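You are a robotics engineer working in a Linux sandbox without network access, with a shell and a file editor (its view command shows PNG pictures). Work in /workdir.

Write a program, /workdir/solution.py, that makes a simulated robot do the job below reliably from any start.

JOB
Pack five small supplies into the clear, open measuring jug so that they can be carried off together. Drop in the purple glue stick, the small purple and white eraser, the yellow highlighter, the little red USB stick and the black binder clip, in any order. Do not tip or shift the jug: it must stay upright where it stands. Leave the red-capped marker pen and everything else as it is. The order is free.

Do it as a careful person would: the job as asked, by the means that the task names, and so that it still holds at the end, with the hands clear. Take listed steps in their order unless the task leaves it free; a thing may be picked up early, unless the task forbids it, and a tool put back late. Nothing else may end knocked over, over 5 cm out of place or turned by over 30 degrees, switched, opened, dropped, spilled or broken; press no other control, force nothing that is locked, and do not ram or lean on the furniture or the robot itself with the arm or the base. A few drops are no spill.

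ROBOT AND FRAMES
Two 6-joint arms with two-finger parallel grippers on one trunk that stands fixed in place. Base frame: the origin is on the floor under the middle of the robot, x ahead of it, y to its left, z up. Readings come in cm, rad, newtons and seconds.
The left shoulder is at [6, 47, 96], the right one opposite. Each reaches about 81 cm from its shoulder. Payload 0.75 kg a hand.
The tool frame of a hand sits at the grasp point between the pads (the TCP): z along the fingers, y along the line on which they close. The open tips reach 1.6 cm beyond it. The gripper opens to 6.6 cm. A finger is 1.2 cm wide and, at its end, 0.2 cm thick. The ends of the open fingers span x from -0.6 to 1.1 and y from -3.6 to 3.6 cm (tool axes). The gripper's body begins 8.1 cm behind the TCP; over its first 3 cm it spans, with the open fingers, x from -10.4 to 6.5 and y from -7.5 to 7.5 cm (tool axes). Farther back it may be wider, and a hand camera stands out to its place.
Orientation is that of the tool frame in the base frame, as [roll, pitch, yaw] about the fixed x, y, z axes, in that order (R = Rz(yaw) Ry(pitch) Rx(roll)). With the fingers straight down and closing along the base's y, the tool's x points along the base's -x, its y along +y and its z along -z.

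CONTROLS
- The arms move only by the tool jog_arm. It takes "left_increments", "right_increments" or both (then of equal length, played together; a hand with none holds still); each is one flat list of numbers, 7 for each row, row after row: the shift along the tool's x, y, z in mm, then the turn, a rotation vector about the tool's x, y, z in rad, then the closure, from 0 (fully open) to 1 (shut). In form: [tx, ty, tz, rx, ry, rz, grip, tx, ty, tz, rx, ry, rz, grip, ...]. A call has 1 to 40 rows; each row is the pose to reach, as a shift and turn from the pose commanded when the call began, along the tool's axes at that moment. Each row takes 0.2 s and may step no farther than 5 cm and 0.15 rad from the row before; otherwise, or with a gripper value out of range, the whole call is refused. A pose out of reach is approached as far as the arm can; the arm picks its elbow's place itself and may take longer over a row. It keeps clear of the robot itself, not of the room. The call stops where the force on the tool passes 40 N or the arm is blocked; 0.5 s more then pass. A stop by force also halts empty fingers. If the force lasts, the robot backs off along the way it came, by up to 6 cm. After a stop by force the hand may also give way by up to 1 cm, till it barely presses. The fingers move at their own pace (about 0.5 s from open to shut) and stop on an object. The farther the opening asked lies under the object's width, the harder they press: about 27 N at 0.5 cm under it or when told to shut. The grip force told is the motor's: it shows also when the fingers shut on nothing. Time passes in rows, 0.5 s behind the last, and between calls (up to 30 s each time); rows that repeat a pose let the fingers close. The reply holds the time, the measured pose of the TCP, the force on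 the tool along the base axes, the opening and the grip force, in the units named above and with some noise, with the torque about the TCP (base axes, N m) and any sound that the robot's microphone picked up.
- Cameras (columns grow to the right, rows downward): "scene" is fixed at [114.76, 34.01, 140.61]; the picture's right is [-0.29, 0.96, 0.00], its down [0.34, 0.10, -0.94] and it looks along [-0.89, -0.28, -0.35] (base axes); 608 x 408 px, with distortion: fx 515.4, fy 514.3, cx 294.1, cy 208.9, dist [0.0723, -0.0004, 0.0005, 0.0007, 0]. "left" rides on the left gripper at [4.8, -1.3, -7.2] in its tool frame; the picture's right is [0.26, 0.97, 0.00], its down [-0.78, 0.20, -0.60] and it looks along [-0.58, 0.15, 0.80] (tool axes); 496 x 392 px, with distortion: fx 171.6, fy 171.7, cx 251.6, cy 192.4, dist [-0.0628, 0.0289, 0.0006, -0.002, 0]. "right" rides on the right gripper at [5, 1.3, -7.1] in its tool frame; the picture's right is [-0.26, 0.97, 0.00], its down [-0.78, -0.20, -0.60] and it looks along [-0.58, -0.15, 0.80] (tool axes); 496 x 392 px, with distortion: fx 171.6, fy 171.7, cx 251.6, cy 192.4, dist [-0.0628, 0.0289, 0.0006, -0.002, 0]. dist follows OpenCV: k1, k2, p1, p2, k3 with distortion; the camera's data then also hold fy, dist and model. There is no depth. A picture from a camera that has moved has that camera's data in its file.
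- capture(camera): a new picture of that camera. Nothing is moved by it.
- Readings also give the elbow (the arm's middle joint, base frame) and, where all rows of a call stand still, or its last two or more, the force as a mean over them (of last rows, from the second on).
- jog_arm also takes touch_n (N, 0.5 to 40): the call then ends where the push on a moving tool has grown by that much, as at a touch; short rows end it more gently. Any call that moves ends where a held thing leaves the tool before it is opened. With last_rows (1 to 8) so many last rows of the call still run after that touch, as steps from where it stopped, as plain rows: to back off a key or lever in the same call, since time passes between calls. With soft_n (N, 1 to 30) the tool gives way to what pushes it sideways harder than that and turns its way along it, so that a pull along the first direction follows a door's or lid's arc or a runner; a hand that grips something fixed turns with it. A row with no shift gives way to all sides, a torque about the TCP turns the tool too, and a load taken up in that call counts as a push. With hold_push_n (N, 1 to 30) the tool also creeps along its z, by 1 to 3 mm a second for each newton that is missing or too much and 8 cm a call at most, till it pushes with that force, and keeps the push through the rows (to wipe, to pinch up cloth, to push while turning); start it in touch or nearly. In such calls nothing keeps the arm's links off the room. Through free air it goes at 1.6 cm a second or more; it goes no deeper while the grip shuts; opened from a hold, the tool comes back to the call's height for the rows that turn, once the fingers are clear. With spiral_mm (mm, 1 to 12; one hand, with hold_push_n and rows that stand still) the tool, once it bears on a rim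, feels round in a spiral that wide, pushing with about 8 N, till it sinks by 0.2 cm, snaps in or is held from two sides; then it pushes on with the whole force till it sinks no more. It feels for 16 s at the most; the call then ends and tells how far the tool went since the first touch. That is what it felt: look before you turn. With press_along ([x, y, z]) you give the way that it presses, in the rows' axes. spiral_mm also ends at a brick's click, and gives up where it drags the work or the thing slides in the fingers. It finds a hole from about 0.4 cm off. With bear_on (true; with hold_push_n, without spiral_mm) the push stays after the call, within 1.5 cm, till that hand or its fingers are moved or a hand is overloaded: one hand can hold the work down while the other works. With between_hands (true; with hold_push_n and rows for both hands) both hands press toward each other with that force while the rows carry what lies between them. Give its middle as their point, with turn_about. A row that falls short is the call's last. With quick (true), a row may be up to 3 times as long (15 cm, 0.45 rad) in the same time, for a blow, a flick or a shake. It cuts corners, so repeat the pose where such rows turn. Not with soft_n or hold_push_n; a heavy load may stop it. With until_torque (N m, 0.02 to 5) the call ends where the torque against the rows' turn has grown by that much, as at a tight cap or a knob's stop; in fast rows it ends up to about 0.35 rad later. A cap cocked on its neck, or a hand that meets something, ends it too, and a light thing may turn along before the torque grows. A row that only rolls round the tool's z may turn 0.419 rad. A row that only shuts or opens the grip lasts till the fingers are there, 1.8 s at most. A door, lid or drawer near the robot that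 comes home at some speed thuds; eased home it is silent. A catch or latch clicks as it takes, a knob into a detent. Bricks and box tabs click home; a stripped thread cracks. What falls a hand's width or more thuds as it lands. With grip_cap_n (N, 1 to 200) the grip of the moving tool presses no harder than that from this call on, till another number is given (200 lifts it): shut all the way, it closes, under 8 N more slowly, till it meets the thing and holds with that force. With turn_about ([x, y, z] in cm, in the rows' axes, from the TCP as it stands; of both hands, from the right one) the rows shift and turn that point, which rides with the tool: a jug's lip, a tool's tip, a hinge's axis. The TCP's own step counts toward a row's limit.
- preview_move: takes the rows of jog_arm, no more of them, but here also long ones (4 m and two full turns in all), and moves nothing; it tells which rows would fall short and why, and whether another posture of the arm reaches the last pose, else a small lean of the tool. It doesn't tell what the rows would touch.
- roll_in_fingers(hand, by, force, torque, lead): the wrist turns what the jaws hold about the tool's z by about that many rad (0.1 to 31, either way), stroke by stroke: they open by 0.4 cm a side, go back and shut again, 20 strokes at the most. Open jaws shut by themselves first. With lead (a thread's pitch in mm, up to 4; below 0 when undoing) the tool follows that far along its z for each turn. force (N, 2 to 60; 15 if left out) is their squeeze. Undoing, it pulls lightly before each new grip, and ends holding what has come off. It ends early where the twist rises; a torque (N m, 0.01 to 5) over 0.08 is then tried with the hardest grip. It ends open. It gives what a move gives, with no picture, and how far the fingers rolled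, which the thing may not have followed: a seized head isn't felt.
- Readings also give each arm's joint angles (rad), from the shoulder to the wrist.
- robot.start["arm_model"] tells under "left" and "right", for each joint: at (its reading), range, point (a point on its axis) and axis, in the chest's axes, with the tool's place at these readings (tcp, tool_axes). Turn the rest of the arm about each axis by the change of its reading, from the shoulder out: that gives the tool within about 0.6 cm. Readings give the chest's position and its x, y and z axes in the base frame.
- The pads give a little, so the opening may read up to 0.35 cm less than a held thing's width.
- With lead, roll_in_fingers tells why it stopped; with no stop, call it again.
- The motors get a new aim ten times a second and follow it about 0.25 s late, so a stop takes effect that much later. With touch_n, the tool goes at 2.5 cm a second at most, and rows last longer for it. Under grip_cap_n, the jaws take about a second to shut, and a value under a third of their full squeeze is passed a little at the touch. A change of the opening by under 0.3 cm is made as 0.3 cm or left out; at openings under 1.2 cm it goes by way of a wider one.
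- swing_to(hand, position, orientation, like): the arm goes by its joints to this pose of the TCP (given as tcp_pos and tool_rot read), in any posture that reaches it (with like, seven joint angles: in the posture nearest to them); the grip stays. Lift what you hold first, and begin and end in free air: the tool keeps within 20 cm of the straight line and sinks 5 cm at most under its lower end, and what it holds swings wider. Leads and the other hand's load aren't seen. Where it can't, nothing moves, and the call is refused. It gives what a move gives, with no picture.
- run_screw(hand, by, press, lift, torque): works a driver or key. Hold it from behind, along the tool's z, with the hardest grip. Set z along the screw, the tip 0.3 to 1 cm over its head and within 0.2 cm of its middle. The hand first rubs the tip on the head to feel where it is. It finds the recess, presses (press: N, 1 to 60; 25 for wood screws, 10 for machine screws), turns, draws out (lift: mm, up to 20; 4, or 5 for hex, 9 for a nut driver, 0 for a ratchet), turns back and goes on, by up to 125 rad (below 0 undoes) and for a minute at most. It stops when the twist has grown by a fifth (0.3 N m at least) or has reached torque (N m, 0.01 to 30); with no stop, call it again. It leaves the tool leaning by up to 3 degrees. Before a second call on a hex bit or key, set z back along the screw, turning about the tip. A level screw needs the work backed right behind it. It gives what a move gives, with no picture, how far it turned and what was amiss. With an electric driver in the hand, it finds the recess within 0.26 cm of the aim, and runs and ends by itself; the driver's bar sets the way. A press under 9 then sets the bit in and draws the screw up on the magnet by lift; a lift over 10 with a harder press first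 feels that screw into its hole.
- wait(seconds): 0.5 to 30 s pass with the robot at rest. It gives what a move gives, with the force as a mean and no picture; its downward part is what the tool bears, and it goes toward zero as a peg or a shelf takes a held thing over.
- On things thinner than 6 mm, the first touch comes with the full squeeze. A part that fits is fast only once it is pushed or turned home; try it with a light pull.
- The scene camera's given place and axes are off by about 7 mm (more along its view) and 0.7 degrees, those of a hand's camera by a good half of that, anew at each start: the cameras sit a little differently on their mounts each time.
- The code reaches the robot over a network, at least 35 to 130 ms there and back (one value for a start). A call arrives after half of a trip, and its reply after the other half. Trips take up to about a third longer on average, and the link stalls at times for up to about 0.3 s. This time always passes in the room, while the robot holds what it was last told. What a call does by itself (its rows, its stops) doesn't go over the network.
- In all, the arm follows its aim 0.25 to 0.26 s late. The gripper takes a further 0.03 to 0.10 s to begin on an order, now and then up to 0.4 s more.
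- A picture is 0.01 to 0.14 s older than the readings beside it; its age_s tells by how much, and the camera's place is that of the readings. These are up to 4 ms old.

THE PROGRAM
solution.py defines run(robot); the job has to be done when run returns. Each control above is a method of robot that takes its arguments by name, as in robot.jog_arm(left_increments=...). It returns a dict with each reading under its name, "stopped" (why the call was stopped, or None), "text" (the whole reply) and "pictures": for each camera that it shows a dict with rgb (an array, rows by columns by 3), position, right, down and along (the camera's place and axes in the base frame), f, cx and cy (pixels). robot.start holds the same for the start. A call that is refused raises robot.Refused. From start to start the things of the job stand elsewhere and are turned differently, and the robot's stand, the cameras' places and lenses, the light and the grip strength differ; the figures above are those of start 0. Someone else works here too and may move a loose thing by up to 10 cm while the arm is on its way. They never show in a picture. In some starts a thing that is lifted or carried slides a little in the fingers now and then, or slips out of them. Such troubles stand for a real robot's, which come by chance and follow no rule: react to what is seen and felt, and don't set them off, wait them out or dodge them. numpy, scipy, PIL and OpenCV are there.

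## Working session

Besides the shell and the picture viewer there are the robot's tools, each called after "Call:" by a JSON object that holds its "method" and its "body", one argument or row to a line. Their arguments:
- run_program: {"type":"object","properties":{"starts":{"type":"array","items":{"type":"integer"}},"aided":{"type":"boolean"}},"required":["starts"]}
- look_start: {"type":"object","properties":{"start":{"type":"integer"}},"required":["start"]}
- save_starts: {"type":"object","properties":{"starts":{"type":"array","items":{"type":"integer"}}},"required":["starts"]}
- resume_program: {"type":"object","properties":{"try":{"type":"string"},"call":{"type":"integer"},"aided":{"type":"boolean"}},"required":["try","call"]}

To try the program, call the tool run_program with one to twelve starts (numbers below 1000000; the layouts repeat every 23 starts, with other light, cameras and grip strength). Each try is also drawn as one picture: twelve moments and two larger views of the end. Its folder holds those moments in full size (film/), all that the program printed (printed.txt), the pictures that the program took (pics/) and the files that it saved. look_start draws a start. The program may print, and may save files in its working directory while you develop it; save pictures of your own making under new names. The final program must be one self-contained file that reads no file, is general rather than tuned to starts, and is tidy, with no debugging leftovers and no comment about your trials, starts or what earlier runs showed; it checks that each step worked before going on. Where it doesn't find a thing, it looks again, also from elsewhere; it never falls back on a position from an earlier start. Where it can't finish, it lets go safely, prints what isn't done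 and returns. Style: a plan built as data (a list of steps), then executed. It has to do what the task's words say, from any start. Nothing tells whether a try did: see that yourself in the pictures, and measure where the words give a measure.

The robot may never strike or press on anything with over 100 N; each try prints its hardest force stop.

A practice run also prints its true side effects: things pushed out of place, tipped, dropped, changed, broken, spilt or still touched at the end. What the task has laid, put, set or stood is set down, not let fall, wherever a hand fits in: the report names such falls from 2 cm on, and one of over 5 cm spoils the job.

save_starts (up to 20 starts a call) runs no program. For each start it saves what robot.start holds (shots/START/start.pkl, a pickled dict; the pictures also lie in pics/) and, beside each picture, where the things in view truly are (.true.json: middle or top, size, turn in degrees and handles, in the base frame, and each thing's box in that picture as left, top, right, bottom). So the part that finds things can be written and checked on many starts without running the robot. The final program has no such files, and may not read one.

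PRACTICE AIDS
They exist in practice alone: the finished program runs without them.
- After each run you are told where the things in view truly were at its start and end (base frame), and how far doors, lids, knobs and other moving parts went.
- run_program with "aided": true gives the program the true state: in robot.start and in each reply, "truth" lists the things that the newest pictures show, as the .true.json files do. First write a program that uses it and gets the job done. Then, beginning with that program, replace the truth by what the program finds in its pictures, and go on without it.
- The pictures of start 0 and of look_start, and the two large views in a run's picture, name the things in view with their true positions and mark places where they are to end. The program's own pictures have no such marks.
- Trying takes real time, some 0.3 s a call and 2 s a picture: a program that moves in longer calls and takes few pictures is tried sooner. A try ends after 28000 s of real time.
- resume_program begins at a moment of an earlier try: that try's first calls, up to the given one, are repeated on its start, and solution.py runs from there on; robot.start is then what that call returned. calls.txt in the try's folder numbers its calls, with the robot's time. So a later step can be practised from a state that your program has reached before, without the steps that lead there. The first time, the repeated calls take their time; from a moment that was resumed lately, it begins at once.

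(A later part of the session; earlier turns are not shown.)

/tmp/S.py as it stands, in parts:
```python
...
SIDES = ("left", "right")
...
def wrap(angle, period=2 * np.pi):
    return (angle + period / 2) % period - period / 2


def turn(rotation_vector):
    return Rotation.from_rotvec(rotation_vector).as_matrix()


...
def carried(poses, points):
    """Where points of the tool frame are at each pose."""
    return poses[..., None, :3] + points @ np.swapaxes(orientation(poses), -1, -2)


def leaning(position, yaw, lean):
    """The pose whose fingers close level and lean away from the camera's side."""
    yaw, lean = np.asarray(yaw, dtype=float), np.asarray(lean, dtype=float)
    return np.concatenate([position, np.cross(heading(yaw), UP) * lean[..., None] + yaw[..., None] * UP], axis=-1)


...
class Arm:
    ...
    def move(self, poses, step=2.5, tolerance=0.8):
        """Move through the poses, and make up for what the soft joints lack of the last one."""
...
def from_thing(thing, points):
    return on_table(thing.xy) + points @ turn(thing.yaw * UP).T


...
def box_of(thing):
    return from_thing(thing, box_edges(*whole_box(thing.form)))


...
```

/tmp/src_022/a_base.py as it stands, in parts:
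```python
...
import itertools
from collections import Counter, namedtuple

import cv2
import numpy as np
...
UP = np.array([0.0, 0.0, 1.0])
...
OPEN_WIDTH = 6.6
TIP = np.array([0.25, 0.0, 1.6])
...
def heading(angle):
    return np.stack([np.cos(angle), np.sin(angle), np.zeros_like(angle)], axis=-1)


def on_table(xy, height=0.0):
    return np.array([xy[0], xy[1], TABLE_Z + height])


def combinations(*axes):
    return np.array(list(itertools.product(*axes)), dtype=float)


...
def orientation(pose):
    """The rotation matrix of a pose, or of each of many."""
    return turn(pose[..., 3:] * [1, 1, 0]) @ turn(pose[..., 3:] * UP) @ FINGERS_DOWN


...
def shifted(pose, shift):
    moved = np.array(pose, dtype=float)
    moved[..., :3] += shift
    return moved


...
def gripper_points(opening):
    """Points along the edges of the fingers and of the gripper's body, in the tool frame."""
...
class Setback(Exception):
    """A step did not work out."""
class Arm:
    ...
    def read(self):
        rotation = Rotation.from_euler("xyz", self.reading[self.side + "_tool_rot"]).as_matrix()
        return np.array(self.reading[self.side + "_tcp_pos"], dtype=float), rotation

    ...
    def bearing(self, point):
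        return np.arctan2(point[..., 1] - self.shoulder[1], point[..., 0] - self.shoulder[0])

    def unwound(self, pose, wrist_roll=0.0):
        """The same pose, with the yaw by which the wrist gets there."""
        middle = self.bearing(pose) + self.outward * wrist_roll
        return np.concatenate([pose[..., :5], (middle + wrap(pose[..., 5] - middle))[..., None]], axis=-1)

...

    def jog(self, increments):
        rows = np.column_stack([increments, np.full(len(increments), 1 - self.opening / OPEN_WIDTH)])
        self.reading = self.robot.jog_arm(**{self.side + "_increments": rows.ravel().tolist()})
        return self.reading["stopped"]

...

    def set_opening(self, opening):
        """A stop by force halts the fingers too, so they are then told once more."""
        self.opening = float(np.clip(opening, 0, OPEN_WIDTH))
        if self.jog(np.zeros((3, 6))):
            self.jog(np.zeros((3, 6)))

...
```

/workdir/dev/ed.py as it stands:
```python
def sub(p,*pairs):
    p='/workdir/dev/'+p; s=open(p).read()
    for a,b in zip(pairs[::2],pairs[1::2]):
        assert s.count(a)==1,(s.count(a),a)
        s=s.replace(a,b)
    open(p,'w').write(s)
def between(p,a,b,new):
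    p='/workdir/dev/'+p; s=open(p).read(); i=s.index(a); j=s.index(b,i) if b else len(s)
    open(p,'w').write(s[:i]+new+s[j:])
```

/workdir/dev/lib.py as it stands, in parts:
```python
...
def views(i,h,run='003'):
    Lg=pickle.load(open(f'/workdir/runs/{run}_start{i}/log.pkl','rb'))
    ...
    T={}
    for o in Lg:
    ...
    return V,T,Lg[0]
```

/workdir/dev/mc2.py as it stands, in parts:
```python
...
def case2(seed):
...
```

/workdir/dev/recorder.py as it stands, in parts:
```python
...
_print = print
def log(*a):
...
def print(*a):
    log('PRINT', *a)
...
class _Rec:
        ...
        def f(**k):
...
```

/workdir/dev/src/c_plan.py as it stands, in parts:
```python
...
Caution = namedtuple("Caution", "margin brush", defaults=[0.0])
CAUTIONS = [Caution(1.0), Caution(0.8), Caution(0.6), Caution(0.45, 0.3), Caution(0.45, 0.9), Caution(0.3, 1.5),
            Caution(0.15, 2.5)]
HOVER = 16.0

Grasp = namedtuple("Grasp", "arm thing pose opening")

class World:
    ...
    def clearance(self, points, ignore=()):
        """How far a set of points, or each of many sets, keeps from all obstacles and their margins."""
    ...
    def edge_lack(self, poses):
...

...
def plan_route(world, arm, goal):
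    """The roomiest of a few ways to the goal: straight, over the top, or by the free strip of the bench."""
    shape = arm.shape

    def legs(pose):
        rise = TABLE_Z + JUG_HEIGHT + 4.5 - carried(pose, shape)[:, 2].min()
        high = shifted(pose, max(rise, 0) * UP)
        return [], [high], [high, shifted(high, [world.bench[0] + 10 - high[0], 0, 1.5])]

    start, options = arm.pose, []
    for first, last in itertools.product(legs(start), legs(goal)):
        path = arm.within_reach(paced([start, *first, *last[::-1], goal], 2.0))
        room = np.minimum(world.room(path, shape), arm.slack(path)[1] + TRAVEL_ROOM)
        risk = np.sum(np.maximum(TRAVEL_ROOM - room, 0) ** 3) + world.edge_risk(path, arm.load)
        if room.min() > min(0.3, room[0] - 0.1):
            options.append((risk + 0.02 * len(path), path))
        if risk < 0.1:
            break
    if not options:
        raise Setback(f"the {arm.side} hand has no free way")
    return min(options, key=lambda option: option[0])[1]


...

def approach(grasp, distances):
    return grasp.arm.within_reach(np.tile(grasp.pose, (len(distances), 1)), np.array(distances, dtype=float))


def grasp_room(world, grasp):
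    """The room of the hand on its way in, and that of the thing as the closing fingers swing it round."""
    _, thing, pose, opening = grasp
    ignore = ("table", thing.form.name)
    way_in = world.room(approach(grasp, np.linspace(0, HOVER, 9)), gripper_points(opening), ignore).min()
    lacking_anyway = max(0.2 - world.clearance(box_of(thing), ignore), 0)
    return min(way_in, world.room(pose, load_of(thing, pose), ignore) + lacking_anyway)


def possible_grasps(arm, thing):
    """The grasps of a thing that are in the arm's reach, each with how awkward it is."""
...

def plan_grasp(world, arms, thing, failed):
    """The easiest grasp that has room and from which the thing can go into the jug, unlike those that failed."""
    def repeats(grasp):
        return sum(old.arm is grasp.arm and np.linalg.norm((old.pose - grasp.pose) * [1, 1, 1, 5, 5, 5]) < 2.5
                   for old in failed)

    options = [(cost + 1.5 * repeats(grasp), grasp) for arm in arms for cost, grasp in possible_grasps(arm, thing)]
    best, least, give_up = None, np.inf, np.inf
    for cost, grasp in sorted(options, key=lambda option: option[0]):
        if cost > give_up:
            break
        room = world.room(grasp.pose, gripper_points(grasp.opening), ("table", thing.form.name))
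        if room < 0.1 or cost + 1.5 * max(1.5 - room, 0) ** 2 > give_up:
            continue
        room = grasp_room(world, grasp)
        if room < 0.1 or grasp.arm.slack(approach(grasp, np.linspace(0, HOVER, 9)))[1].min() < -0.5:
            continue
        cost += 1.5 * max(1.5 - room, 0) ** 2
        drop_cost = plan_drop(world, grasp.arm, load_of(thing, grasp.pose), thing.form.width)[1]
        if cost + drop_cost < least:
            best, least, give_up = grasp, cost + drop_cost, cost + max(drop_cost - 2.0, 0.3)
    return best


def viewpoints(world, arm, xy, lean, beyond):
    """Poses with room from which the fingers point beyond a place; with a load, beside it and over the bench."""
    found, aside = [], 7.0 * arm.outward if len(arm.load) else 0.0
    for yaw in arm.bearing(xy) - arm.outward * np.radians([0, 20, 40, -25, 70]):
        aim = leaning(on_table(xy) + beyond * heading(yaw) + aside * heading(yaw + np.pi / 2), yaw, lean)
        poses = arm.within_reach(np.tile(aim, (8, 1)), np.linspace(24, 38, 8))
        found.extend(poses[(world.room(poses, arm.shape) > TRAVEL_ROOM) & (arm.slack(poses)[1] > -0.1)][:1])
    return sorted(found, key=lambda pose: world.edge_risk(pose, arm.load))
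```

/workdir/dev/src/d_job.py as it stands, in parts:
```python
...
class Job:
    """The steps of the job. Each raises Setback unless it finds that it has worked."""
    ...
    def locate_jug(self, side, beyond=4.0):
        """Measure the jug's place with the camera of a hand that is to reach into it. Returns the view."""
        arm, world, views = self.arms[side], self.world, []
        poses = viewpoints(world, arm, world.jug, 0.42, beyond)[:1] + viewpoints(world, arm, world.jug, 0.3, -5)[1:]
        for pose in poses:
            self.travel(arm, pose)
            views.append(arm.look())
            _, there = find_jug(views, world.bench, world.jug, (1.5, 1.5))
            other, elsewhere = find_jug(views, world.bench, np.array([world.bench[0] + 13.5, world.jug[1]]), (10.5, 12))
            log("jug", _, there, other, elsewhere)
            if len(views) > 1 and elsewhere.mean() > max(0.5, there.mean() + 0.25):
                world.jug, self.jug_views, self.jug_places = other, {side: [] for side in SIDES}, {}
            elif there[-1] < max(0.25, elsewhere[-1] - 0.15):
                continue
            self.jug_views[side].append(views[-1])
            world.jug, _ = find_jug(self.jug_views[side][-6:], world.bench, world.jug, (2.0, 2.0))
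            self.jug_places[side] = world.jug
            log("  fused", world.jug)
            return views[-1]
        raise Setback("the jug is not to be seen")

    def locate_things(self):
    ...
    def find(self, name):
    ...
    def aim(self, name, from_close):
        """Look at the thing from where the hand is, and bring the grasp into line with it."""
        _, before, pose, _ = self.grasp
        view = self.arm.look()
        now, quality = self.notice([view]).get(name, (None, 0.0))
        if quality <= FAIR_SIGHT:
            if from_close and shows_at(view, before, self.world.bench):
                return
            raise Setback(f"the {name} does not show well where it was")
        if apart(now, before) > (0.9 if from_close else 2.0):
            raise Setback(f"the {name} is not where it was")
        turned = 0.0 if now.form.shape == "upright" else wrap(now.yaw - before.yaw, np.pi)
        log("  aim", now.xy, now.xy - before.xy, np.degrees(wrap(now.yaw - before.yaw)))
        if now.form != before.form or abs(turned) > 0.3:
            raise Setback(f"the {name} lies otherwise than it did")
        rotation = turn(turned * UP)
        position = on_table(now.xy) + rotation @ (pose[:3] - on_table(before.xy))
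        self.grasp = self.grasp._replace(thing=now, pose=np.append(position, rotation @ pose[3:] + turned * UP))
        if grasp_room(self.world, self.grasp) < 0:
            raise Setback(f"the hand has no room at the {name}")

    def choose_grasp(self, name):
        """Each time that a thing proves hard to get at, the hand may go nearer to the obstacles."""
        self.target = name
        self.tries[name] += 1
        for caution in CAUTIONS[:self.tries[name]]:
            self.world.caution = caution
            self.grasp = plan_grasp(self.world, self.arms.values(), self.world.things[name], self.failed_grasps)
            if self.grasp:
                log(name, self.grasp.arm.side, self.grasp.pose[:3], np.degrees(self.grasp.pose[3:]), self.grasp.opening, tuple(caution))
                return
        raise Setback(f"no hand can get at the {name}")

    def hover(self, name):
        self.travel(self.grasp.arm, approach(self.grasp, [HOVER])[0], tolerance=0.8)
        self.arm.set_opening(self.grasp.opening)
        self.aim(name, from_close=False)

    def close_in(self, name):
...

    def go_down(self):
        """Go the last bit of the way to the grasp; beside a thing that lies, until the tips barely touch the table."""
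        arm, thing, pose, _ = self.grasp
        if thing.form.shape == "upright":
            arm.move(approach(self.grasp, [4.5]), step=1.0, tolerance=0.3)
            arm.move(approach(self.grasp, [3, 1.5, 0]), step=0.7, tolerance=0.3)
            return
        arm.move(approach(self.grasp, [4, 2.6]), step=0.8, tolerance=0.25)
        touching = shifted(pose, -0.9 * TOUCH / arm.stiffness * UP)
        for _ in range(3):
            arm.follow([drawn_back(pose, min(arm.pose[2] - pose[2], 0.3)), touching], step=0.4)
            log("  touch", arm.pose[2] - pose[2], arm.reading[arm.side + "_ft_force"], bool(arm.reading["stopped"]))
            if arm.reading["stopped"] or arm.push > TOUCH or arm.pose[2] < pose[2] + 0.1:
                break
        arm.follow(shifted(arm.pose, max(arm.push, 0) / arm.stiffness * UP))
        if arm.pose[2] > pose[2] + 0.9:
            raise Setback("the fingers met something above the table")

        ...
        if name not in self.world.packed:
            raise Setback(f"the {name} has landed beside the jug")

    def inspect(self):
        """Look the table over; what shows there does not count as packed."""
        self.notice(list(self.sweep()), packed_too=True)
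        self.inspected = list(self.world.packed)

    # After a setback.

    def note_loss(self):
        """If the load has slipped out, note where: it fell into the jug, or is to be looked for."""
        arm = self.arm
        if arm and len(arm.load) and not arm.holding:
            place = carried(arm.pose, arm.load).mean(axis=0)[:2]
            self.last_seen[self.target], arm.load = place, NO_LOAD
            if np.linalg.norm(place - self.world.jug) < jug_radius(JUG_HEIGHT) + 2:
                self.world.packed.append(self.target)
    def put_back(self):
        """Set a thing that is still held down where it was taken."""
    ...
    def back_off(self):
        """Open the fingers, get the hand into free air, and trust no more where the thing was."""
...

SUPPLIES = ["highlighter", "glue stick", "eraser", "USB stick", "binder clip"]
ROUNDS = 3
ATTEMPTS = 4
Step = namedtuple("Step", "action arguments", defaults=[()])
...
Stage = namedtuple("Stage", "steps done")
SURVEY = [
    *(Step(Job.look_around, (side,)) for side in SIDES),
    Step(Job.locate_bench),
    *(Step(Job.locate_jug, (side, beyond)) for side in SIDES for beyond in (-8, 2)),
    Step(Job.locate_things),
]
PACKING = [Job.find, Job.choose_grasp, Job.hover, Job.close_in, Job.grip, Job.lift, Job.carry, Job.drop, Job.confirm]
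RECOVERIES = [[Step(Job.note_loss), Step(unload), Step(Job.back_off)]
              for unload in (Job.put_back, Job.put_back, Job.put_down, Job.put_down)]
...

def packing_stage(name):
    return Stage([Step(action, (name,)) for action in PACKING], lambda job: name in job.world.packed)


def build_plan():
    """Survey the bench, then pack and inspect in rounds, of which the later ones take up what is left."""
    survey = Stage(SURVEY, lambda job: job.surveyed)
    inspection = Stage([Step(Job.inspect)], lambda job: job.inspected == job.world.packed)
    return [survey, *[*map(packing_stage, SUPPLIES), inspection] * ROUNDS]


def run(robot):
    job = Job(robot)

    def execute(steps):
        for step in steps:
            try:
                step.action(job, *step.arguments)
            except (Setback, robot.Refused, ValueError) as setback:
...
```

Call:
{"method": "run_program", "body": {
  "starts": [0],
  "aided": true
}}

```text
start 0: the program ran to its end; ended at 211 s after 132 calls; force stops 0; side effects: none; picture: runs/030_start0/film.png
truly, at the start (base frame, cm): glue stick middle [52.4, 4.6, 89.8], turned -77.0 degrees; measuring jug middle [37.0, 2.2, 92.2], turned 82.0 degrees; eraser middle [35.3, 15.9, 85.6], turned -24.0 degrees; highlighter middle [49.6, -26.7, 85.8], turned 139.0 degrees; usb stick middle [33.3, -14.5, 85.4], turned -41.0 degrees; binder clip middle [39.0, -35.0, 85.8], turned 177.0 degrees; marker pen middle [44.0, 27.0, 85.9], turned 0.0 degrees
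truly, at the end (base frame, cm): glue stick middle [52.4, 4.6, 89.8], turned -77.0 degrees; measuring jug middle [37.0, 2.2, 92.2], turned 82.0 degrees; eraser middle [40.2, 20.2, 85.6], turned -24.0 degrees; highlighter middle [56.1, -22.9, 85.9], turned 108.0 degrees; usb stick middle [38.8, -18.5, 85.4], turned -42.0 degrees; binder clip middle [43.9, -34.6, 85.8], turned 165.0 degrees; marker pen middle [44.0, 27.0, 85.9], turned 0.0 degrees
truly, parts that move: pen case lid turns from 0 (shut) to 100 (open) degrees: -0 at the start, -0 to -0 on the way, -0 at the end; pen case lid turns from 0 (shut) to 100 (open) degrees: -0 at the start, -0 to -0 on the way, -0 at the end; pen case lid turns from 0 (shut) to 100 (open) degrees: -0 at the start, -0 to -0 on the way, -0 at the end; top drawer unit drawer slides from 0 (shut) to 455 (open) mm: 0 at the start, 0 to 0 on the way, 0 at the end
era 90 pos z 0.0 F 4 [ 10. -10.   6.] tip [ 0.2  4.5 -0. ] thing [-0.1  4.8  0.   0. ] 
era 0 4 z 0.0 F 7 [-12.   6.  10.] tip [ 4.9 -0.6 -0.1] thing [ 5.  -0.5  0.   0. ] 
USB -90 pos z 0.2 F 9 [ 6. 11.  6.] tip [ 0.3 -4.3 -0.1] thing [ 0.4 -4.4  0.  -1. ] 
USB 0 4 z 0.1 F 10 [-12.  -5.   8.] tip [5.  0.3 0. ] thing [5.1 0.4 0.  0. ] 
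bin -90 pos z -0.2 F 4 [13.  6. -6.] tip [ 0.4 -4.9 -0.5] thing [0. 0. 0. 0.] 
bin 0 4 z -0.3 F 6 [-12.  -2.   9.] tip [ 5.2  0.4 -0.1] thing [  4.9   0.4   0.  -12. ] 
hig -45 pos z 0.0 F 6 [-14.  -3.   2.] tip [ 3.3 -3.5 -0.9] thing [ 1.6  0.4  0.  -7. ] 
hig 45 4 z -0.1 F 7 [-18. -12.   8.] tip [ 3.7  3.3 -1.4] thing [  4.9   3.4   0.1 -24. ] 
setbacks -1 cpu 11
```

```bash
cd /workdir/dev; python - <<'E'
from ed import *
sub('src/a_base.py',
'''    def jog(self, increments):
        rows = np.column_stack([increments, np.full(len(increments), 1 - self.opening / OPEN_WIDTH)])
        self.reading = self.robot.jog_arm(**{self.side + "_increments": rows.ravel().tolist()})
''','''    def jog(self, increments, **manner):
        rows = np.column_stack([increments, np.full(len(increments), 1 - self.opening / OPEN_WIDTH)])
        self.reading = self.robot.jog_arm(**{self.side + "_increments": rows.ravel().tolist()}, **manner)
''',
'''    def set_opening(self''','''    def wipe(self, shift):
        """Shift the hand slowly while it presses lightly on what is under the fingertips."""
        rotation = self.read()[1]
        rows = np.outer(np.maximum(np.linspace(-0.2, 1, 18), 0), np.append(10 * shift @ rotation, np.zeros(3)))
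        if self.jog(rows, hold_push_n=4, press_along=(-UP @ rotation).tolist()):
            raise Setback(self.reading["stopped"])

    def set_opening(self''')
sub('src/c_plan.py',
'HOVER = 16.0\n','HOVER = 16.0\nDRAG_LENGTH = 7.0\n',
'''def approach(grasp, distances):
''','''def approach(grasp, distances=WAY_IN):
''',
'''HOVER = 16.0
''','''HOVER = 16.0
WAY_IN = np.linspace(0, HOVER, 9)
''',
'''    way_in = world.room(approach(grasp, np.linspace(0, HOVER, 9)), gripper_points(opening), ignore).min()
''','''    way_in = world.room(approach(grasp), gripper_points(opening), ignore).min()
    if opening == 0:
        return way_in
''',
'approach(grasp, np.linspace(0, HOVER, 9)))[1]','approach(grasp))[1]',
'''def viewpoints(''','''def open_ways(world, thing):
    """The shifts along the table by which a thing gets more room and meets nothing, the best first."""
    shifts = np.linspace(0, DRAG_LENGTH, 8)[:, None] * heading(np.radians(np.arange(0.0, 360, 20)))[:, None]
    room = world.clearance(box_of(thing) + shifts[:, :, None], ("table", thing.form.name))
    ease = room - 2 * world.edge_lack(on_table(thing.xy) + shifts)
    gain = (ease[:, -1] - ease[:, 0]) * (room.min(axis=1) > np.minimum(room[:, 0], 0) - 0.1)
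    return [shifts[k, -1] for k in np.argsort(-gain) if gain[k] > 1]


def possible_presses(world, arm, thing):
    """The ways to set the shut fingertips on a lying thing that have room and reach, each with how awkward it is."""
    way, lean, yaw = np.radians(combinations(range(0, 360, 20), range(10, MAXLEAN + 1, 10), range(0, 360, 30))).T
    poses = np.column_stack([np.zeros((len(way), 3)), lean * np.cos(way), lean * np.sin(way), yaw])
    poses = arm.unwound(shifted(poses, on_table(thing.xy, thing.form.height + 0.2) - orientation(poses) @ TIP))
    slack, room = arm.slack(poses)[1], world.room(poses, gripper_points(0), ("table", thing.form.name))
    cost = lean + 1.5 * np.maximum(1.5 - room, 0) ** 2 + 0.3 * np.abs(poses[:, 5] - arm.bearing(poses))
    return [(cost[k], Grasp(arm, thing, poses[k], 0)) for k in np.flatnonzero((slack > 0) & (room > 0.1))]


def plan_drag(world, arms, thing):
    """How to slide a cramped thing into the open: where the shut fingertips press on it, and their shift."""
    options = sorted((option for arm in arms for option in possible_presses(world, arm, thing)), key=itemgetter(0))
    ways = open_ways(world, thing) if thing.form.shape != "upright" else []
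    for shift, (_, press) in itertools.product(ways, options[:30]):
        path = np.vstack([approach(press), np.linspace(press.pose, shifted(press.pose, shift), 5)])
        room = world.room(path, gripper_points(0), ("table", thing.form.name))
        if room.min() > 0.1 and press.arm.slack(path)[1].min() > -0.5:
            return press._replace(drag=shift)
    return None


def viewpoints(''',
'Grasp = namedtuple("Grasp", "arm thing pose opening")','''# A way to take hold of a thing. With a drag, the fingers stay shut and slide the thing by that shift.
Grasp = namedtuple("Grasp", "arm thing pose opening drag", defaults=[None])
MAXLEAN = 40''',
'    _, thing, pose, opening = grasp\n','    _, thing, pose, opening, drag = grasp\n',
'    if opening == 0:\n','    if drag is not None:\n')
import re
p='/workdir/dev/src/c_plan.py'; s=open(p).read().replace('key=lambda option: option[0]','key=itemgetter(0)'); open(p,'w').write(s)
sub('src/a_base.py','from collections import Counter, namedtuple\n','from collections import Counter, namedtuple\nfrom operator import itemgetter\n')
E
cat > mc3.py <<'E'
from mc2 import *
def one(a):
    seed,S.MAXLEAN=a
    w,arms,th=case2(seed); t=time.time()
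    for k in range(7):
        w.caution=S.CAUTIONS[k]
        g=S.plan_drag(w,arms,th)
        if g: break
    else: return '%d:none@%.0f(h%.0f)'%(seed,np.degrees(np.arctan2(*(th.xy-w.jug)[::-1])),np.degrees(w.handles[1]))
    th=w.things[th.form.name]=th._replace(xy=th.xy+g.drag[:2])
    for j in (0,3,9):
        if j==9: break
        w.caution=S.CAUTIONS[j]
        if S.plan_grasp(w,arms,th,[]): break
    return '%d:%d>%d'%(seed,k,j)
if __name__=='__main__':
    from multiprocessing import Pool
    seeds=[3,4,8,12,27,46, 47, 48,49, 50, 52, 53, 54,55, 57, 60, 61, 62, 64, 65,69, 70, 71,74, 75, 77, 80, 82, 83, 84, 85, 86, 87, 88, 89,90, 91,92, 95, 96, 99, 100, 101, 102, 103, 107, 110]
    for m in map(int,sys.argv[1:]):
        with Pool(2) as p: R=p.map(one,[(s,m) for s in seeds],1)
        print(m,sum('none' in r for r in R),'of',len(R),' '.join(R))
E
time OMP_NUM_THREADS=1 timeout 570 python mc3.py 40 50
```

```text
40 18 of 47 3:0>0 4:none@7(h160) 8:none@-37(h-62) 12:none@-31(h-90) 27:none@15(h71) 46:0>0 47:none@10(h87) 48:0>0 49:2>0 50:none@-4(h103) 52:0>0 53:none@22(h-176) 54:none@4(h-100) 55:0>0 57:none@7(h66) 60:0>0 61:0>0 62:0>0 64:1>0 65:0>0 69:1>0 70:none@-53(h-43) 71:none@-26(h-89) 74:none@-164(h142) 75:none@-55(h-103) 77:2>0 80:2>0 82:2>0 83:none@-41(h-66) 84:0>3 85:1>0 86:0>0 87:0>0 88:none@-106(h-106) 89:2>0 90:0>0 91:6>0 92:0>0 95:0>0 96:none@-163(h83) 99:0>0 100:none@-15(h121) 101:0>0 102:0>0 103:none@-42(h-67) 107:0>0 110:0>0
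50 14 of 47 3:0>0 4:none@7(h160) 8:none@-37(h-62) 12:none@-31(h-90) 27:none@15(h71) 46:0>0 47:none@10(h87) 48:0>0 49:0>0 50:none@-4(h103) 52:0>0 53:0>0 54:3>0 55:0>0 57:none@7(h66) 60:0>0 61:0>0 62:0>0 64:0>0 65:0>0 69:0>0 70:none@-53(h-43) 71:none@-26(h-89) 74:none@-164(h142) 75:3>0 77:1>0 80:1>0 82:0>0 83:none@-41(h-66) 84:0>3 85:1>0 86:0>0 87:0>0 88:none@-106(h-106) 89:2>0 90:0>0 91:2>0 92:0>0 95:0>0 96:none@-163(h83) 99:0>0 100:0>0 101:0>0 102:0>0 103:none@-42(h-67) 107:0>0 110:0>0
real	2m57.208s
user	5m31.441s
sys	0m8.309s
```

```bash
cd /workdir/dev; python - <<'E'
from ed import *
between('src/c_plan.py','def possible_presses','def plan_drag','''def possible_presses(world, arm, thing):
    """The ways to set the shut fingertips on a lying thing that have reach and room, each with how awkward it is."""
    form, shape = thing.form, gripper_points(0)
    *angles, grip = combinations(range(0, 360, 20), range(20, 51, 10), range(0, 360, 30), form.grips).T
    way, lean, yaw = np.radians(angles)
    spots = from_thing(thing, np.outer(grip, [1, 0, 0]) + (form.height + 0.2) * UP)
    poses = np.column_stack([spots, lean * np.cos(way), lean * np.sin(way), yaw])
    poses = arm.unwound(shifted(poses, -orientation(poses) @ TIP))
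    cost = lean + 0.3 * np.abs(grip - form.grips[0]) + 0.3 * np.abs(poses[:, 5] - arm.bearing(poses))
    tips_lowest = carried(poses, shape)[..., 2].min(axis=1) > spots[:, 2] - 0.6
    usable = tips_lowest & (arm.slack(poses)[1] > 0)
    rooms = world.room(poses[usable], shape, ("table", form.name)) if usable.any() else []
    return [(awkwardness + 1.5 * max(1.5 - room, 0) ** 2, Grasp(arm, thing, pose, 0))
            for awkwardness, pose, room in zip(cost[usable], poses[usable], rooms) if room > 0.1]


''')
sub('src/c_plan.py','\nMAXLEAN = 40','')
E
time OMP_NUM_THREADS=1 timeout 570 python mc3.py 50
```

```text
50 8 of 47 3:0>0 4:0>0 8:none@-37(h-62) 12:6>0 27:0>0 46:0>0 47:1>0 48:0>0 49:0>0 50:2>0 52:0>0 53:0>0 54:2>0 55:0>0 57:none@7(h66) 60:0>0 61:0>0 62:2>0 64:0>0 65:0>0 69:0>0 70:5>0 71:none@-26(h-89) 74:none@-164(h142) 75:3>0 77:0>0 80:0>0 82:0>0 83:none@-41(h-66) 84:0>3 85:0>0 86:0>0 87:0>0 88:none@-106(h-106) 89:0>0 90:0>0 91:1>0 92:0>0 95:0>0 96:none@-163(h83) 99:0>0 100:0>0 101:0>0 102:0>0 103:none@-42(h-67) 107:0>0 110:0>0
real	0m57.705s
user	1m52.163s
sys	0m0.950s
```

```bash
cd /workdir/dev; python - <<'E'
from ed import *
between('src/c_plan.py','def plan_grasp','        if cost > give_up:','''def ranked(options, failed):
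    """Grasps with their costs, the easiest first; one costs more for each failed one that it is like."""
    def repeats(grasp):
        return sum(old.arm is grasp.arm and np.linalg.norm((old.pose - grasp.pose) * [1, 1, 1, 5, 5, 5]) < 2.5
                   for old in failed)

    return sorted(((cost + 1.5 * repeats(grasp), grasp) for cost, grasp in options), key=itemgetter(0))


def plan_grasp(world, arms, thing, failed):
    """The easiest grasp that has room and from which the thing can go into the jug."""
    best, least, give_up = None, np.inf, np.inf
    for cost, grasp in ranked((option for arm in arms for option in possible_grasps(arm, thing)), failed):
''')
sub('src/c_plan.py','def plan_drag(world, arms, thing):','def plan_drag(world, arms, thing, failed):',
'''sorted((option for arm in arms for option in possible_presses(world, arm, thing)), key=itemgetter(0))''','''ranked((option for arm in arms for option in possible_presses(world, arm, thing)), failed)''')
between('src/d_job.py','    def choose_grasp','            if self.grasp:','''    def choose(self, name, planner):
        """Each time that a thing proves hard to get at, the hand may go nearer to the obstacles."""
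        self.target = name
        for side in SIDES:
            if side not in self.jug_places:
                self.locate_jug(side)
        for caution in CAUTIONS[:self.tries[name]]:
            self.world.caution = caution
            self.grasp = planner(self.world, self.arms.values(), self.world.things[name], self.failed_grasps)
''')
sub('src/d_job.py',
'''    def hover(self''','''    def choose_grasp(self, name):
        self.tries[name] += 1
        self.choose(name, plan_grasp)

    def hover(self''',
'_, before, pose, _ = self.grasp','before, pose = self.grasp.thing, self.grasp.pose',
'arm, thing, pose, _ = self.grasp','arm, thing, pose, _, _ = self.grasp',
'''"""Go the last bit of the way to the grasp; beside a thing that lies, until the tips barely touch the table."""''','''"""Go the last bit of the way to the grasp; at a thing that lies, until the tips barely touch down."""''',
'"the fingers met something above the table"','"the fingers met something on their way down"',
'''            return views[-1]
        raise Setback''','''            return views[-1]
        self.jug_places = {}
        raise Setback''',
'(10.5, 12))','(10.5, 16))',
'''    # After a setback.
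''','''    # Freeing a thing that lies where no hand can take it.

    def choose_drag(self, name):
        self.choose(name, plan_drag)

    def drag(self, name):
        self.go_down()
        self.arm.wipe(self.grasp.drag)
        self.back_off()

    def check_drag(self, name):
        self.find(name)
        if np.linalg.norm(self.world.things[name].xy - self.last_seen[name]) < DRAG_LENGTH / 3:
            raise Setback(f"the {name} has not come along with the fingers")

    # After a setback.
''',
'ROUNDS = 3','ROUNDS = 4',
'''RECOVERIES =''','''FREEING = [Job.find, Job.choose_drag, Job.hover, Job.close_in, Job.drag, Job.check_drag]
RECOVERIES =''')
between('src/d_job.py','def packing_stage','def run','''def stages_for(name):
    """Free a thing if it has defied all attempts so far, then pack it."""
    def packed(job):
        return name in job.world.packed

    freeing, packing = ([Step(action, (name,)) for action in actions] for actions in (FREEING, PACKING))
    return [Stage(freeing, lambda job: packed(job) or job.tries[name] < ATTEMPTS), Stage(packing, packed)]


def build_plan():
    """Survey the bench, then pack and inspect in rounds, of which the later ones take up what is left."""
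    survey = Stage(SURVEY, lambda job: job.surveyed)
    inspection = Stage([Step(Job.inspect)], lambda job: job.inspected == job.world.packed)
    one_round = [stage for name in SUPPLIES for stage in stages_for(name)] + [inspection]
    return [survey] + ROUNDS * one_round


''')
sub('src/d_job.py','''        self.back_off()

    def check_drag(self, name):
        self.find(name)
''','''        self.back_off()
        self.find(name)
''',', Job.drag, Job.check_drag]',', Job.drag]')
E
cat > x_near.py <<'E'

# test rig: first set some things down right beside the jug, then run the real plan from scratch
_real = _run
def _run(robot):
    job = Job(robot); rng = np.random.default_rng(int(abs(robot.start['left_ft_force'][1]) * 100 + robot.start['pictures']['left']['rgb'].sum()) % 100000)
    for s in SURVEY: s.action(job, *s.arguments)
    w = job.world
    for name in (rng.choice(['USB stick', 'binder clip', 'highlighter', 'highlighter']), 'eraser'):
        try:
            name = str(name)
            for a in PACKING[:6]: a(job, name)
            arm, th, pose, op, _ = job.grasp; f = th.form; best = None
            mid = carried(pose, arm.load).mean(axis=0); w.caution = Caution(0.0)
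            # set it down tangentially, as near as the hand allows
            for gap in (2, 3, 4, 5, 6, 7):
                for b in arm.outward * np.radians(rng.uniform(45, 125, 12)):
                    for flip in (1, -1):
                        t = wrap(b + flip * np.pi / 2 - th.yaw); R = turn(t * UP); c = on_table(w.jug, mid[2] - 85) + (4.7 + f.width / 2 + gap) * heading(b)
                        p = arm.unwound(np.append(c + R @ (pose[:3] - mid), R @ pose[3:] + t * UP)); g = Grasp(arm, th._replace(xy=c[:2]), p, op)
                        if best is None and c[0] > w.bench[0] + 5 and arm.slack(p)[1] > 0 and arm.slack(approach(g))[1].min() > -.5 and w.room(approach(g), np.vstack([gripper_points(op), arm.load]), ('table',)).min() > 1.0: best = g
            if best: job.grasp = best
            job.put_back(); job.back_off(); job.last_seen[name] = best.thing.xy; job.find(name)
            # shove it home with the shut fingertips
            th = w.things[name]; c = box_of(th).mean(axis=0); n = heading(th.yaw + np.pi / 2); n *= np.sign(n[:2] @ (c[:2] - w.jug))
            gap = n[:2] @ (c[:2] - w.jug) - 4.75 - f.width / 2
            flat = name != 'highlighter'
            tip = on_table(th.xy, f.height + .2) if flat else on_table((c + 2.2 * n)[:2], 0.6)
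            p = arm.unwound(leaning(tip, np.arctan2(-n[1], -n[0]), 0.78)); p = shifted(p, -orientation(p) @ TIP)
            job.grasp = Grasp(arm, th, p, 0 if flat else 6.0, n); job.hover(name); job.close_in(name); job.go_down()
            th = w.things[name]; gap = n[:2] @ (box_of(th).mean(axis=0)[:2] - w.jug) - 4.75 - f.width / 2
            if flat: arm.wipe(-(gap - 0.3) * n)
            else: arm.move(shifted(job.grasp.pose, -(gap + 0.9) * n), step=0.2, tolerance=0.4)
            job.back_off()
        except Exception as e:
            _print('rig', name, repr(e)[:90]); job.note_loss(); job.put_back(); job.back_off()
    job.tries.clear(); job.failed_grasps.clear(); log('RIG DONE')
    class Ready(Job):
        def __new__(cls, robot): return job
    globals()['Job'] = Ready
    _real(robot)
E
python build.py x_near.py
```

```text
1618 lines
```

Call:
{"method": "run_program", "body": {
  "starts": [3,7,10,13],
  "aided": true
}}

```text
start 3: the program ran to its end; ended at 369 s after 228 calls; force stops 0; side effects: none; picture: runs/031_start3/film.png
truly, at the start (base frame, cm): glue stick middle [56.1, 9.4, 89.8], turned -129.0 degrees; measuring jug middle [45.3, -5.4, 92.2], turned 3.0 degrees; eraser middle [55.0, 16.3, 85.6], turned 74.0 degrees; highlighter middle [58.7, -16.0, 85.8], turned -86.0 degrees; usb stick middle [40.2, -18.2, 85.4], turned 97.0 degrees; binder clip middle [41.7, -31.5, 85.8], turned 121.0 degrees; marker pen middle [49.0, 22.0, 85.9], turned 0.0 degrees
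truly, at the end (base frame, cm): glue stick middle [42.2, -6.6, 91.4], turned 127.0 degrees; measuring jug middle [45.3, -5.4, 92.2], turned 3.0 degrees; eraser middle [46.6, -5.6, 88.5], turned -36.0 degrees; highlighter middle [43.8, -5.2, 90.0], turned 50.0 degrees; usb stick middle [46.9, -7.5, 89.5], turned -121.0 degrees; marker pen middle [49.0, 22.0, 85.9], turned 0.0 degrees
truly, parts that move: pen case lid turns from 0 (shut) to 100 (open) degrees: -0 at the start, -0 to -0 on the way, -0 at the end; pen button slides from 0 (shut) to 5 (open) mm: -0 at the start, -0 to -0 on the way, -0 at the end; emergency stop slides from 0 (shut) to 8 (open) mm: 0 at the start, 0 to 0 on the way, 0 at the end; side hatch slides from 0 (shut) to 289 (open) mm: 289 at the start, 289 to 289 on the way, 289 at the end; program dial turns from -50 (shut) to 50 (open) degrees: 0 at the start, 0 to 0 on the way, 0 at the end; pen case lid turns from 0 (shut) to 100 (open) degrees: -0 at the start, -0 to -0 on the way, -0 at the end; pen case lid turns from 0 (shut) to 100 (open) degrees: -0 at the start, -0 to -0 on the way, -0 at the end
rig highlighter AttributeError("'NoneType' object has no attribute 'thing'")
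rig eraser Setback('the fingers did not get the eraser')
All five supplies are in the jug.
setbacks 0 cpu 33

start 7: the program ran to its end; ended at 374 s after 238 calls; force stops 0; side effects: none; picture: runs/031_start7/film.png
truly, at the start (base frame, cm): glue stick middle [54.5, 3.8, 89.8], turned -113.0 degrees; measuring jug middle [41.0, -7.9, 92.2], turned 2.0 degrees; eraser middle [33.3, 4.5, 85.6], turned -121.0 degrees; highlighter middle [52.4, -37.4, 85.8], turned -59.0 degrees; usb stick middle [46.1, -24.2, 85.4], turned 135.0 degrees; binder clip middle [37.7, -25.6, 85.8], turned -25.0 degrees; marker pen middle [44.0, 22.0, 85.9], turned 0.0 degrees
truly, at the end (base frame, cm): glue stick middle [38.4, -7.9, 91.7], turned -158.0 degrees; measuring jug middle [40.9, -8.0, 92.2], turned 3.0 degrees; eraser middle [41.0, -11.0, 88.5], turned -2.0 degrees; highlighter middle [39.9, -8.1, 90.0], turned -135.0 degrees; marker pen middle [44.0, 22.0, 85.9], turned 0.0 degrees
truly, parts that move: pen case lid turns from 0 (shut) to 100 (open) degrees: -0 at the start, -0 to -0 on the way, -0 at the end; pen case lid turns from 0 (shut) to 100 (open) degrees: -0 at the start, -0 to -0 on the way, -0 at the end; pen case lid turns from 0 (shut) to 100 (open) degrees: -0 at the start, -0 to -0 on the way, -0 at the end; top drawer unit drawer slides from 0 (shut) to 455 (open) mm: 0 at the start, 0 to 0 on the way, 0 at the end; pen button slides from 0 (shut) to 5 (open) mm: -0 at the start, -0 to -0 on the way, -0 at the end; emergency stop slides from 0 (shut) to 8 (open) mm: 0 at the start, 0 to 0 on the way, 0 at the end; main switch turns from 0 (shut) to 90 (open) degrees: 90 at the start, 90 to 90 on the way, 90 at the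 end
rig binder clip AttributeError("'NoneType' object has no attribute 'thing'")
rig eraser AttributeError("'NoneType' object has no attribute 'thing'")
All five supplies are in the jug.
setbacks 1 cpu 31

start 10: the program ran to its end; ended at 879 s after 469 calls; force stops 0; side effects: none; picture: runs/031_start10/film.png
truly, at the start (base frame, cm): glue stick middle [54.2, 17.4, 89.8], turned 115.0 degrees; measuring jug middle [36.7, -9.4, 92.2], turned -3.0 degrees; eraser middle [34.4, 9.2, 85.6], turned -19.0 degrees; highlighter middle [49.8, -33.1, 85.8], turned 52.0 degrees; usb stick middle [51.1, -22.5, 85.4], turned 72.0 degrees; binder clip middle [34.7, -40.2, 85.8], turned -169.0 degrees; marker pen middle [44.0, 22.0, 85.9], turned 0.0 degrees
truly, at the end (base frame, cm): glue stick middle [35.2, -9.2, 88.6], turned 56.0 degrees; measuring jug middle [36.7, -9.4, 92.2], turned -3.0 degrees; highlighter middle [36.2, -10.3, 91.0], turned 33.0 degrees; marker pen middle [44.0, 22.0, 85.9], turned 0.0 degrees
truly, parts that move: pen case lid turns from 0 (shut) to 100 (open) degrees: -0 at the start, -0 to -0 on the way, -0 at the end; pen case lid turns from 0 (shut) to 100 (open) degrees: -0 at the start, -0 to -0 on the way, -0 at the end; pen case lid turns from 0 (shut) to 100 (open) degrees: -0 at the start, -0 to -0 on the way, -0 at the end; emergency stop slides from 0 (shut) to 8 (open) mm: 0 at the start, 0 to 0 on the way, 0 at the end; main switch turns from 0 (shut) to 90 (open) degrees: 90 at the start, 90 to 90 on the way, 90 at the end; top drawer unit drawer slides from 0 (shut) to 455 (open) mm: 0 at the start, 0 to 0 on the way, 0 at the end
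rig eraser Setback('the eraser is not where it was')
All five supplies are in the jug.
setbacks 16 cpu 153

start 13: the program ran to its end; ended at 379 s after 231 calls; force stops 0; side effects: none; picture: runs/031_start13/film.png
truly, at the start (base frame, cm): glue stick middle [59.2, 10.1, 89.8], turned -47.0 degrees; measuring jug middle [42.1, 3.1, 92.2], turned 3.0 degrees; eraser middle [43.8, 18.5, 85.6], turned 76.0 degrees; highlighter middle [60.3, -25.5, 85.8], turned 8.0 degrees; usb stick middle [52.7, -10.6, 85.4], turned 147.0 degrees; binder clip middle [41.8, -34.3, 85.8], turned 10.0 degrees; marker pen middle [49.0, 32.0, 85.9], turned 0.0 degrees
truly, at the end (base frame, cm): glue stick middle [40.6, 2.0, 91.6], turned -71.0 degrees; measuring jug middle [42.0, 3.1, 92.2], turned 3.0 degrees; highlighter middle [40.7, 3.1, 89.9], turned -132.0 degrees; binder clip middle [41.8, 5.1, 89.1], turned -149.0 degrees; marker pen middle [49.0, 32.0, 85.9], turned 0.0 degrees
truly, parts that move: pen case lid turns from 0 (shut) to 100 (open) degrees: -0 at the start, -0 to -0 on the way, -0 at the end; pen case lid turns from 0 (shut) to 100 (open) degrees: -0 at the start, -0 to -0 on the way, -0 at the end; pen case lid turns from 0 (shut) to 100 (open) degrees: -0 at the start, -0 to -0 on the way, -0 at the end; emergency stop slides from 0 (shut) to 8 (open) mm: 0 at the start, 0 to 0 on the way, 0 at the end; pen button slides from 0 (shut) to 5 (open) mm: -0 at the start, -0 to -0 on the way, -0 at the end
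rig binder clip AttributeError("'NoneType' object has no attribute 'thing'")
rig eraser AttributeError("'NoneType' object has no attribute 'thing'")
All five supplies are in the jug.
setbacks 0 cpu 44
```

```bash
cd /workdir/dev; sed -n '/RIG DONE/,$p' ../runs/031_start10/log.txt | grep -v "jug \[.*\] \[\|fused\|TEXT" | cut -c1-170 | grep "PRINT\|hig\|measur" | head -80; sed -n '1,/RIG DONE/p' ../runs/031_start10/log.txt | grep "truth \(high\|eras\|meas\)" | tail -22 | cut -c1-90 | awk 'NR%3==0'
```

```text
 85 162.7     saw hig4(36.5,-15.8)0.80 USB5(51.4,-23.1)0.68 bin8(34.8,-38.4)0.24
 85 162.7 highlighter right [ 30.92 -17.48  86.67] [ 10.95 -39.   187.42] 4.82 (1.0, 0.0)
 89 178.1     saw era3(36.7,11.6)0.11 hig4(36.8,-15.4)0.31 bin8(34.9,-37.8)0.82
 89 178.1 PRINT hover: the hand has no room at the highlighter
 94 187.9     saw glu0(54.4,16.8)0.36 hig4(36.6,-15.8)0.78 USB5(51.5,-23.1)0.66
 94 187.9 highlighter right [ 30.96 -17.37  86.67] [ 10.73 -39.06 187.1 ] 4.82 (1.0, 0.0)
 98 204.3     saw era3(36.8,11.5)0.10 hig4(36.8,-15.5)0.24 bin8(34.8,-37.8)0.79
 98 204.3 PRINT hover: the hand has no room at the highlighter
103 214.1     saw glu0(54.5,16.8)0.35 hig4(36.6,-15.7)0.79 USB5(51.4,-23.1)0.52
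103 214.1 highlighter right [ 30.99 -17.34  86.67] [ 10.7  -39.07 187.05] 4.82 (1.0, 0.0)
107 230.4     saw era3(36.7,11.7)0.10 hig4(36.8,-15.4)0.30 bin8(34.8,-37.7)0.78
107 230.4 PRINT hover: the hand has no room at the highlighter
112 240.2     saw glu0(54.4,16.8)0.39 hig4(36.6,-15.7)0.79 USB5(51.4,-23.1)0.62
112 240.2 highlighter right [ 30.96 -17.32  86.67] [ 10.8  -39.04 187.2 ] 4.82 (1.0, 0.0)
116 256.9     saw era3(36.8,11.6)0.11 hig4(36.8,-15.4)0.29 bin8(34.8,-37.8)0.80
116 256.9 PRINT hover: the hand has no room at the highlighter
172 346.4     saw hig4(36.7,-15.8)0.19 USB5(51.4,-22.9)0.72 bin8(29.2,-15.6)0.07
191 372.4     saw hig4(36.5,-15.8)0.24
194 377.4     saw hig4(36.4,-15.9)0.74 bin8(34.7,-38.9)0.82
197 380.8     saw hig4(36.3,-15.7)0.77 bin8(34.5,-38.9)0.59
213 404.2     saw hig4(36.7,-15.5)0.24
240 438.6     saw hig4(36.7,-16.1)0.74 mar7(48.4,21.4)0.94 USB5(64.4,-13.8)0.12 bin9(38.8,-14.1)0.09
240 438.6 highlighter right [ 36.53 -17.34  87.92] [50.  0. 30.] 0 (1.0, 0.0)
244 449.3     saw hig4(36.1,-15.6)0.76
244 449.3 PRINT hover: the hand has no room at the highlighter
248 455.1     saw hig4(36.6,-15.8)0.74
248 455.1 highlighter right [ 31.83 -17.69  88.31] [ 28.19 -10.26  60.  ] 0 (1.0, 0.0)
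251 459.8     saw hig4(36.6,-15.9)0.59
254 463.0     saw hig4(36.7,-15.9)0.23
260 473.7       truth highlighter [ 35.9 -16.3  85.8  10.   54. ]
266 482.4     saw hig4(36.8,-16.3)0.78 mar7(64.0,-13.8)0.05
266 482.4 PRINT drag: the highlighter has not come along with the fingers
268 483.5     saw hig4(36.8,-16.2)0.76
268 483.5 highlighter right [ 39.59 -16.97  87.92] [50.  0. 30.] 0 (1.0, 0.0)
271 489.0     saw hig4(36.2,-16.1)0.81
273 491.2     saw hig4(36.3,-16.2)0.05
276 496.1       truth highlighter [ 35.9 -16.   85.9  10.   53. ]
277 496.9       truth highlighter [ 36.  -16.   85.8  10.   53. ]
278 501.2       truth highlighter [ 36.2 -16.2  85.9  12.    0. ]
284 510.0     saw hig4(37.2,-16.2)0.79 mar7(64.4,-13.4)0.05
284 510.0 PRINT drag: the highlighter has not come along with the fingers
286 511.2     saw hig4(37.2,-16.2)0.76 mar7(64.6,-13.6)0.12
286 511.2 highlighter right [ 32.97 -17.89  88.13] [37.59 13.68 60.  ] 0 (1.0, 0.0)
289 516.5     saw hig4(36.7,-16.3)0.78
292 519.6     saw hig4(36.7,-16.0)0.25
294 523.6       truth highlighter [ 36.3 -16.1  85.8  12.    0. ]
295 524.4       truth highlighter [ 36.2 -16.1  85.8  11.    0. ]
296 528.6       truth highlighter [ 36.4 -16.6  85.8   8.   72. ]
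302 537.6     saw hig4(37.3,-16.5)0.78 mar7(64.1,-13.7)0.06
302 537.6 PRINT drag: the highlighter has not come along with the fingers
304 538.8     saw hig4(37.3,-16.6)0.77
304 538.8 highlighter right [ 32.18 -17.33  86.78] [ 11.75 -40.31 180.17] 3.52 (0.45, 0.3)
308 574.8     saw hig4(37.7,-16.4)0.33
308 574.8 PRINT hover: the hand has no room at the highlighter
313 584.2     saw hig4(37.4,-16.6)0.78
313 584.2 highlighter right [ 41.49 -17.17  86.88] [  37.79  -18.31 -131.94] 4.36 (0.45, 0.3)
317 619.3     saw hig4(36.7,-16.9)0.22
320 622.6     saw hig4(36.8,-16.6)0.23
320 622.6 PRINT close_in: the hand has no room at the highlighter
326 636.0     saw hig4(37.4,-16.6)0.78
326 636.0 highlighter right [ 31.41 -17.44  86.78] [ 11.65 -40.34 180.02] 3.52 (1.0, 0.0)
330 651.4     saw hig4(37.7,-16.4)0.31
330 651.4 PRINT hover: the hand has no room at the highlighter
335 660.9     saw hig4(37.3,-16.6)0.79
335 660.9 highlighter right [ 31.39 -17.49  86.78] [ 11.88 -40.27 180.35] 3.52 (1.0, 0.0)
339 676.7     saw hig4(37.7,-16.4)0.31
339 676.7 PRINT hover: the hand has no room at the highlighter
344 686.2     saw hig4(37.3,-16.6)0.76
344 686.2 highlighter right [ 39.25 -17.27  88.16] [40.  0. 60.] 0 (1.0, 0.0)
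347 691.4     saw hig4(36.8,-16.6)0.79
350 694.6     saw hig4(36.8,-16.5)0.75
353 699.2       truth highlighter [ 36.4 -16.6  85.8   8.   71. ]
355 704.3       truth highlighter [ 36.5 -16.   85.8  12.  108. ]
361 712.7     saw hig4(37.4,-15.9)0.80 mar7(64.6,-13.6)0.05
361 712.7 PRINT drag: the highlighter has not come along with the fingers
363 714.0     saw hig4(37.4,-16.0)0.77 mar7(64.3,-13.6)0.06
363 714.0 highlighter right [ 42.34 -16.18  87.92] [50.  0. 30.] 0 (1.0, 0.0)
366 719.6     saw hig4(36.9,-15.9)0.20
373 728.6       truth highlighter [ 36.5 -16.   85.8  13.  108. ]
374 732.8       truth highlighter [ 36.7 -15.7  85.8  15.  144. ]
  1   0.0       truth highlighter [ 49.8 -33.1  85.8  52.    0. ]
 45  75.4       truth highlighter [ 49.5 -32.9 104.9  51.    2. ]
 48  90.4       truth highlighter [ 42.8 -23.7 106.6  10.    3. ]
 51  95.9       truth highlighter [ 37.  -22.   88.4  16.    1. ]
 68 129.6       truth highlighter [ 36.7 -18.9  85.8  16.   54. ]
 76 149.5       truth eraser [ 34.8   9.7  85.6 -19.    0. ]
```

```bash
cd /workdir/dev; python - <<'E'
from ed import *
sub('src/d_job.py',
'''        for caution in CAUTIONS[:self.tries[name]]:
''','''        cautions = CAUTIONS[:self.tries[name]]
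        for caution in cautions:
''',
'''tuple(caution))
                return''','''tuple(caution))
                self.world.caution = cautions[-1]
                return''',
'''SUPPLIES = ["highlighter", "glue stick", "eraser", "USB stick", "binder clip"]
''','''FLAT_SUPPLIES = ["eraser", "USB stick", "binder clip"]
SUPPLIES = ["highlighter", "glue stick", *FLAT_SUPPLIES]
''')
between('src/d_job.py','def stages_for','def run','''def packing_stage(name):
    return Stage([Step(action, (name,)) for action in PACKING], lambda job: name in job.world.packed)


def freeing_stage(name):
    """It is needed only for a thing that has defied a whole round of attempts."""
    return Stage([Step(action, (name,)) for action in FREEING],
                 lambda job: name in job.world.packed or job.tries[name] < ATTEMPTS)


def build_plan():
    """Survey the bench, then free, pack and inspect in rounds, of which the later ones take up what is left."""
    survey = Stage(SURVEY, lambda job: job.surveyed)
    inspection = Stage([Step(Job.inspect)], lambda job: job.inspected == job.world.packed)
    return [survey] + ROUNDS * [*map(freeing_stage, FLAT_SUPPLIES), *map(packing_stage, SUPPLIES), inspection]


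''')
sub('src/c_plan.py','''    ways = open_ways(world, thing) if thing.form.shape != "upright" else []
    for shift, (_, press) in itertools.product(ways, options[:30]):''','''    for shift, (_, press) in itertools.product(open_ways(world, thing), options[:30]):''')
sub('x_near.py','for gap in (2, 3, 4, 5, 6, 7):','for gap in (4, 6, 8, 9, 10, 11):',"['USB stick', 'binder clip', 'highlighter', 'highlighter']","['USB stick', 'binder clip', 'highlighter']",
'job.hover(name); job.close_in(name); job.go_down()','job.hover(name); job.arm.move(approach(job.grasp, [10, 5.5]), step=1.5); job.go_down()')
E
python build.py x_near.py
cat > rig.py <<'E'
import sys,glob,re,numpy as np
size={'eraser':(6.1,2.2),'highlighter':(12.1,1.6),'usb stick':(5.8,1.9),'binder clip':(5.3,3.2)}
for f in sorted(glob.glob('/workdir/runs/%s/log.txt'%sys.argv[1])):
    T={}; done=False; o=[]
    for l in open(f):
        m=re.search(r'truth (.*?) \[(.*)\]',l)
        if m: T[m[1]]=np.array(m[2].split(),float)
        if 'RIG DONE' in l:
            done=True; J=T['measuring jug']; a=np.radians(J[3]); j=J[:2]-1.4*np.array([np.cos(a),np.sin(a)])
            for n,s in size.items():
                p=T[n]; a=np.radians(p[3]); d=j-p[:2]; loc=np.abs([d@[np.cos(a),np.sin(a)],d@[-np.sin(a),np.cos(a)]]); g=np.linalg.norm(np.maximum(loc-np.array(s)/2,0))-4.7
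                if g<3: o.append('%s gap %.1f'%(n[:3],g))
        elif done and ('PRINT' in l or 'STOP' in l): o.append(l.split()[0]+' '+re.sub(r'\bthe ','',l.split(None,3)[3].strip()).replace('choose_grasp: no hand can get at','NG')[:50])
        elif done and re.search(r'\] 0 \(',l): o.append(l.split()[0]+' DRAG '+l.split()[2][:3])
    print(f.split('/')[3],'jug moved',(T['measuring jug']-J)[[0,1,3]].round(1),'; '.join(o))
E
```

```text
1620 lines
```

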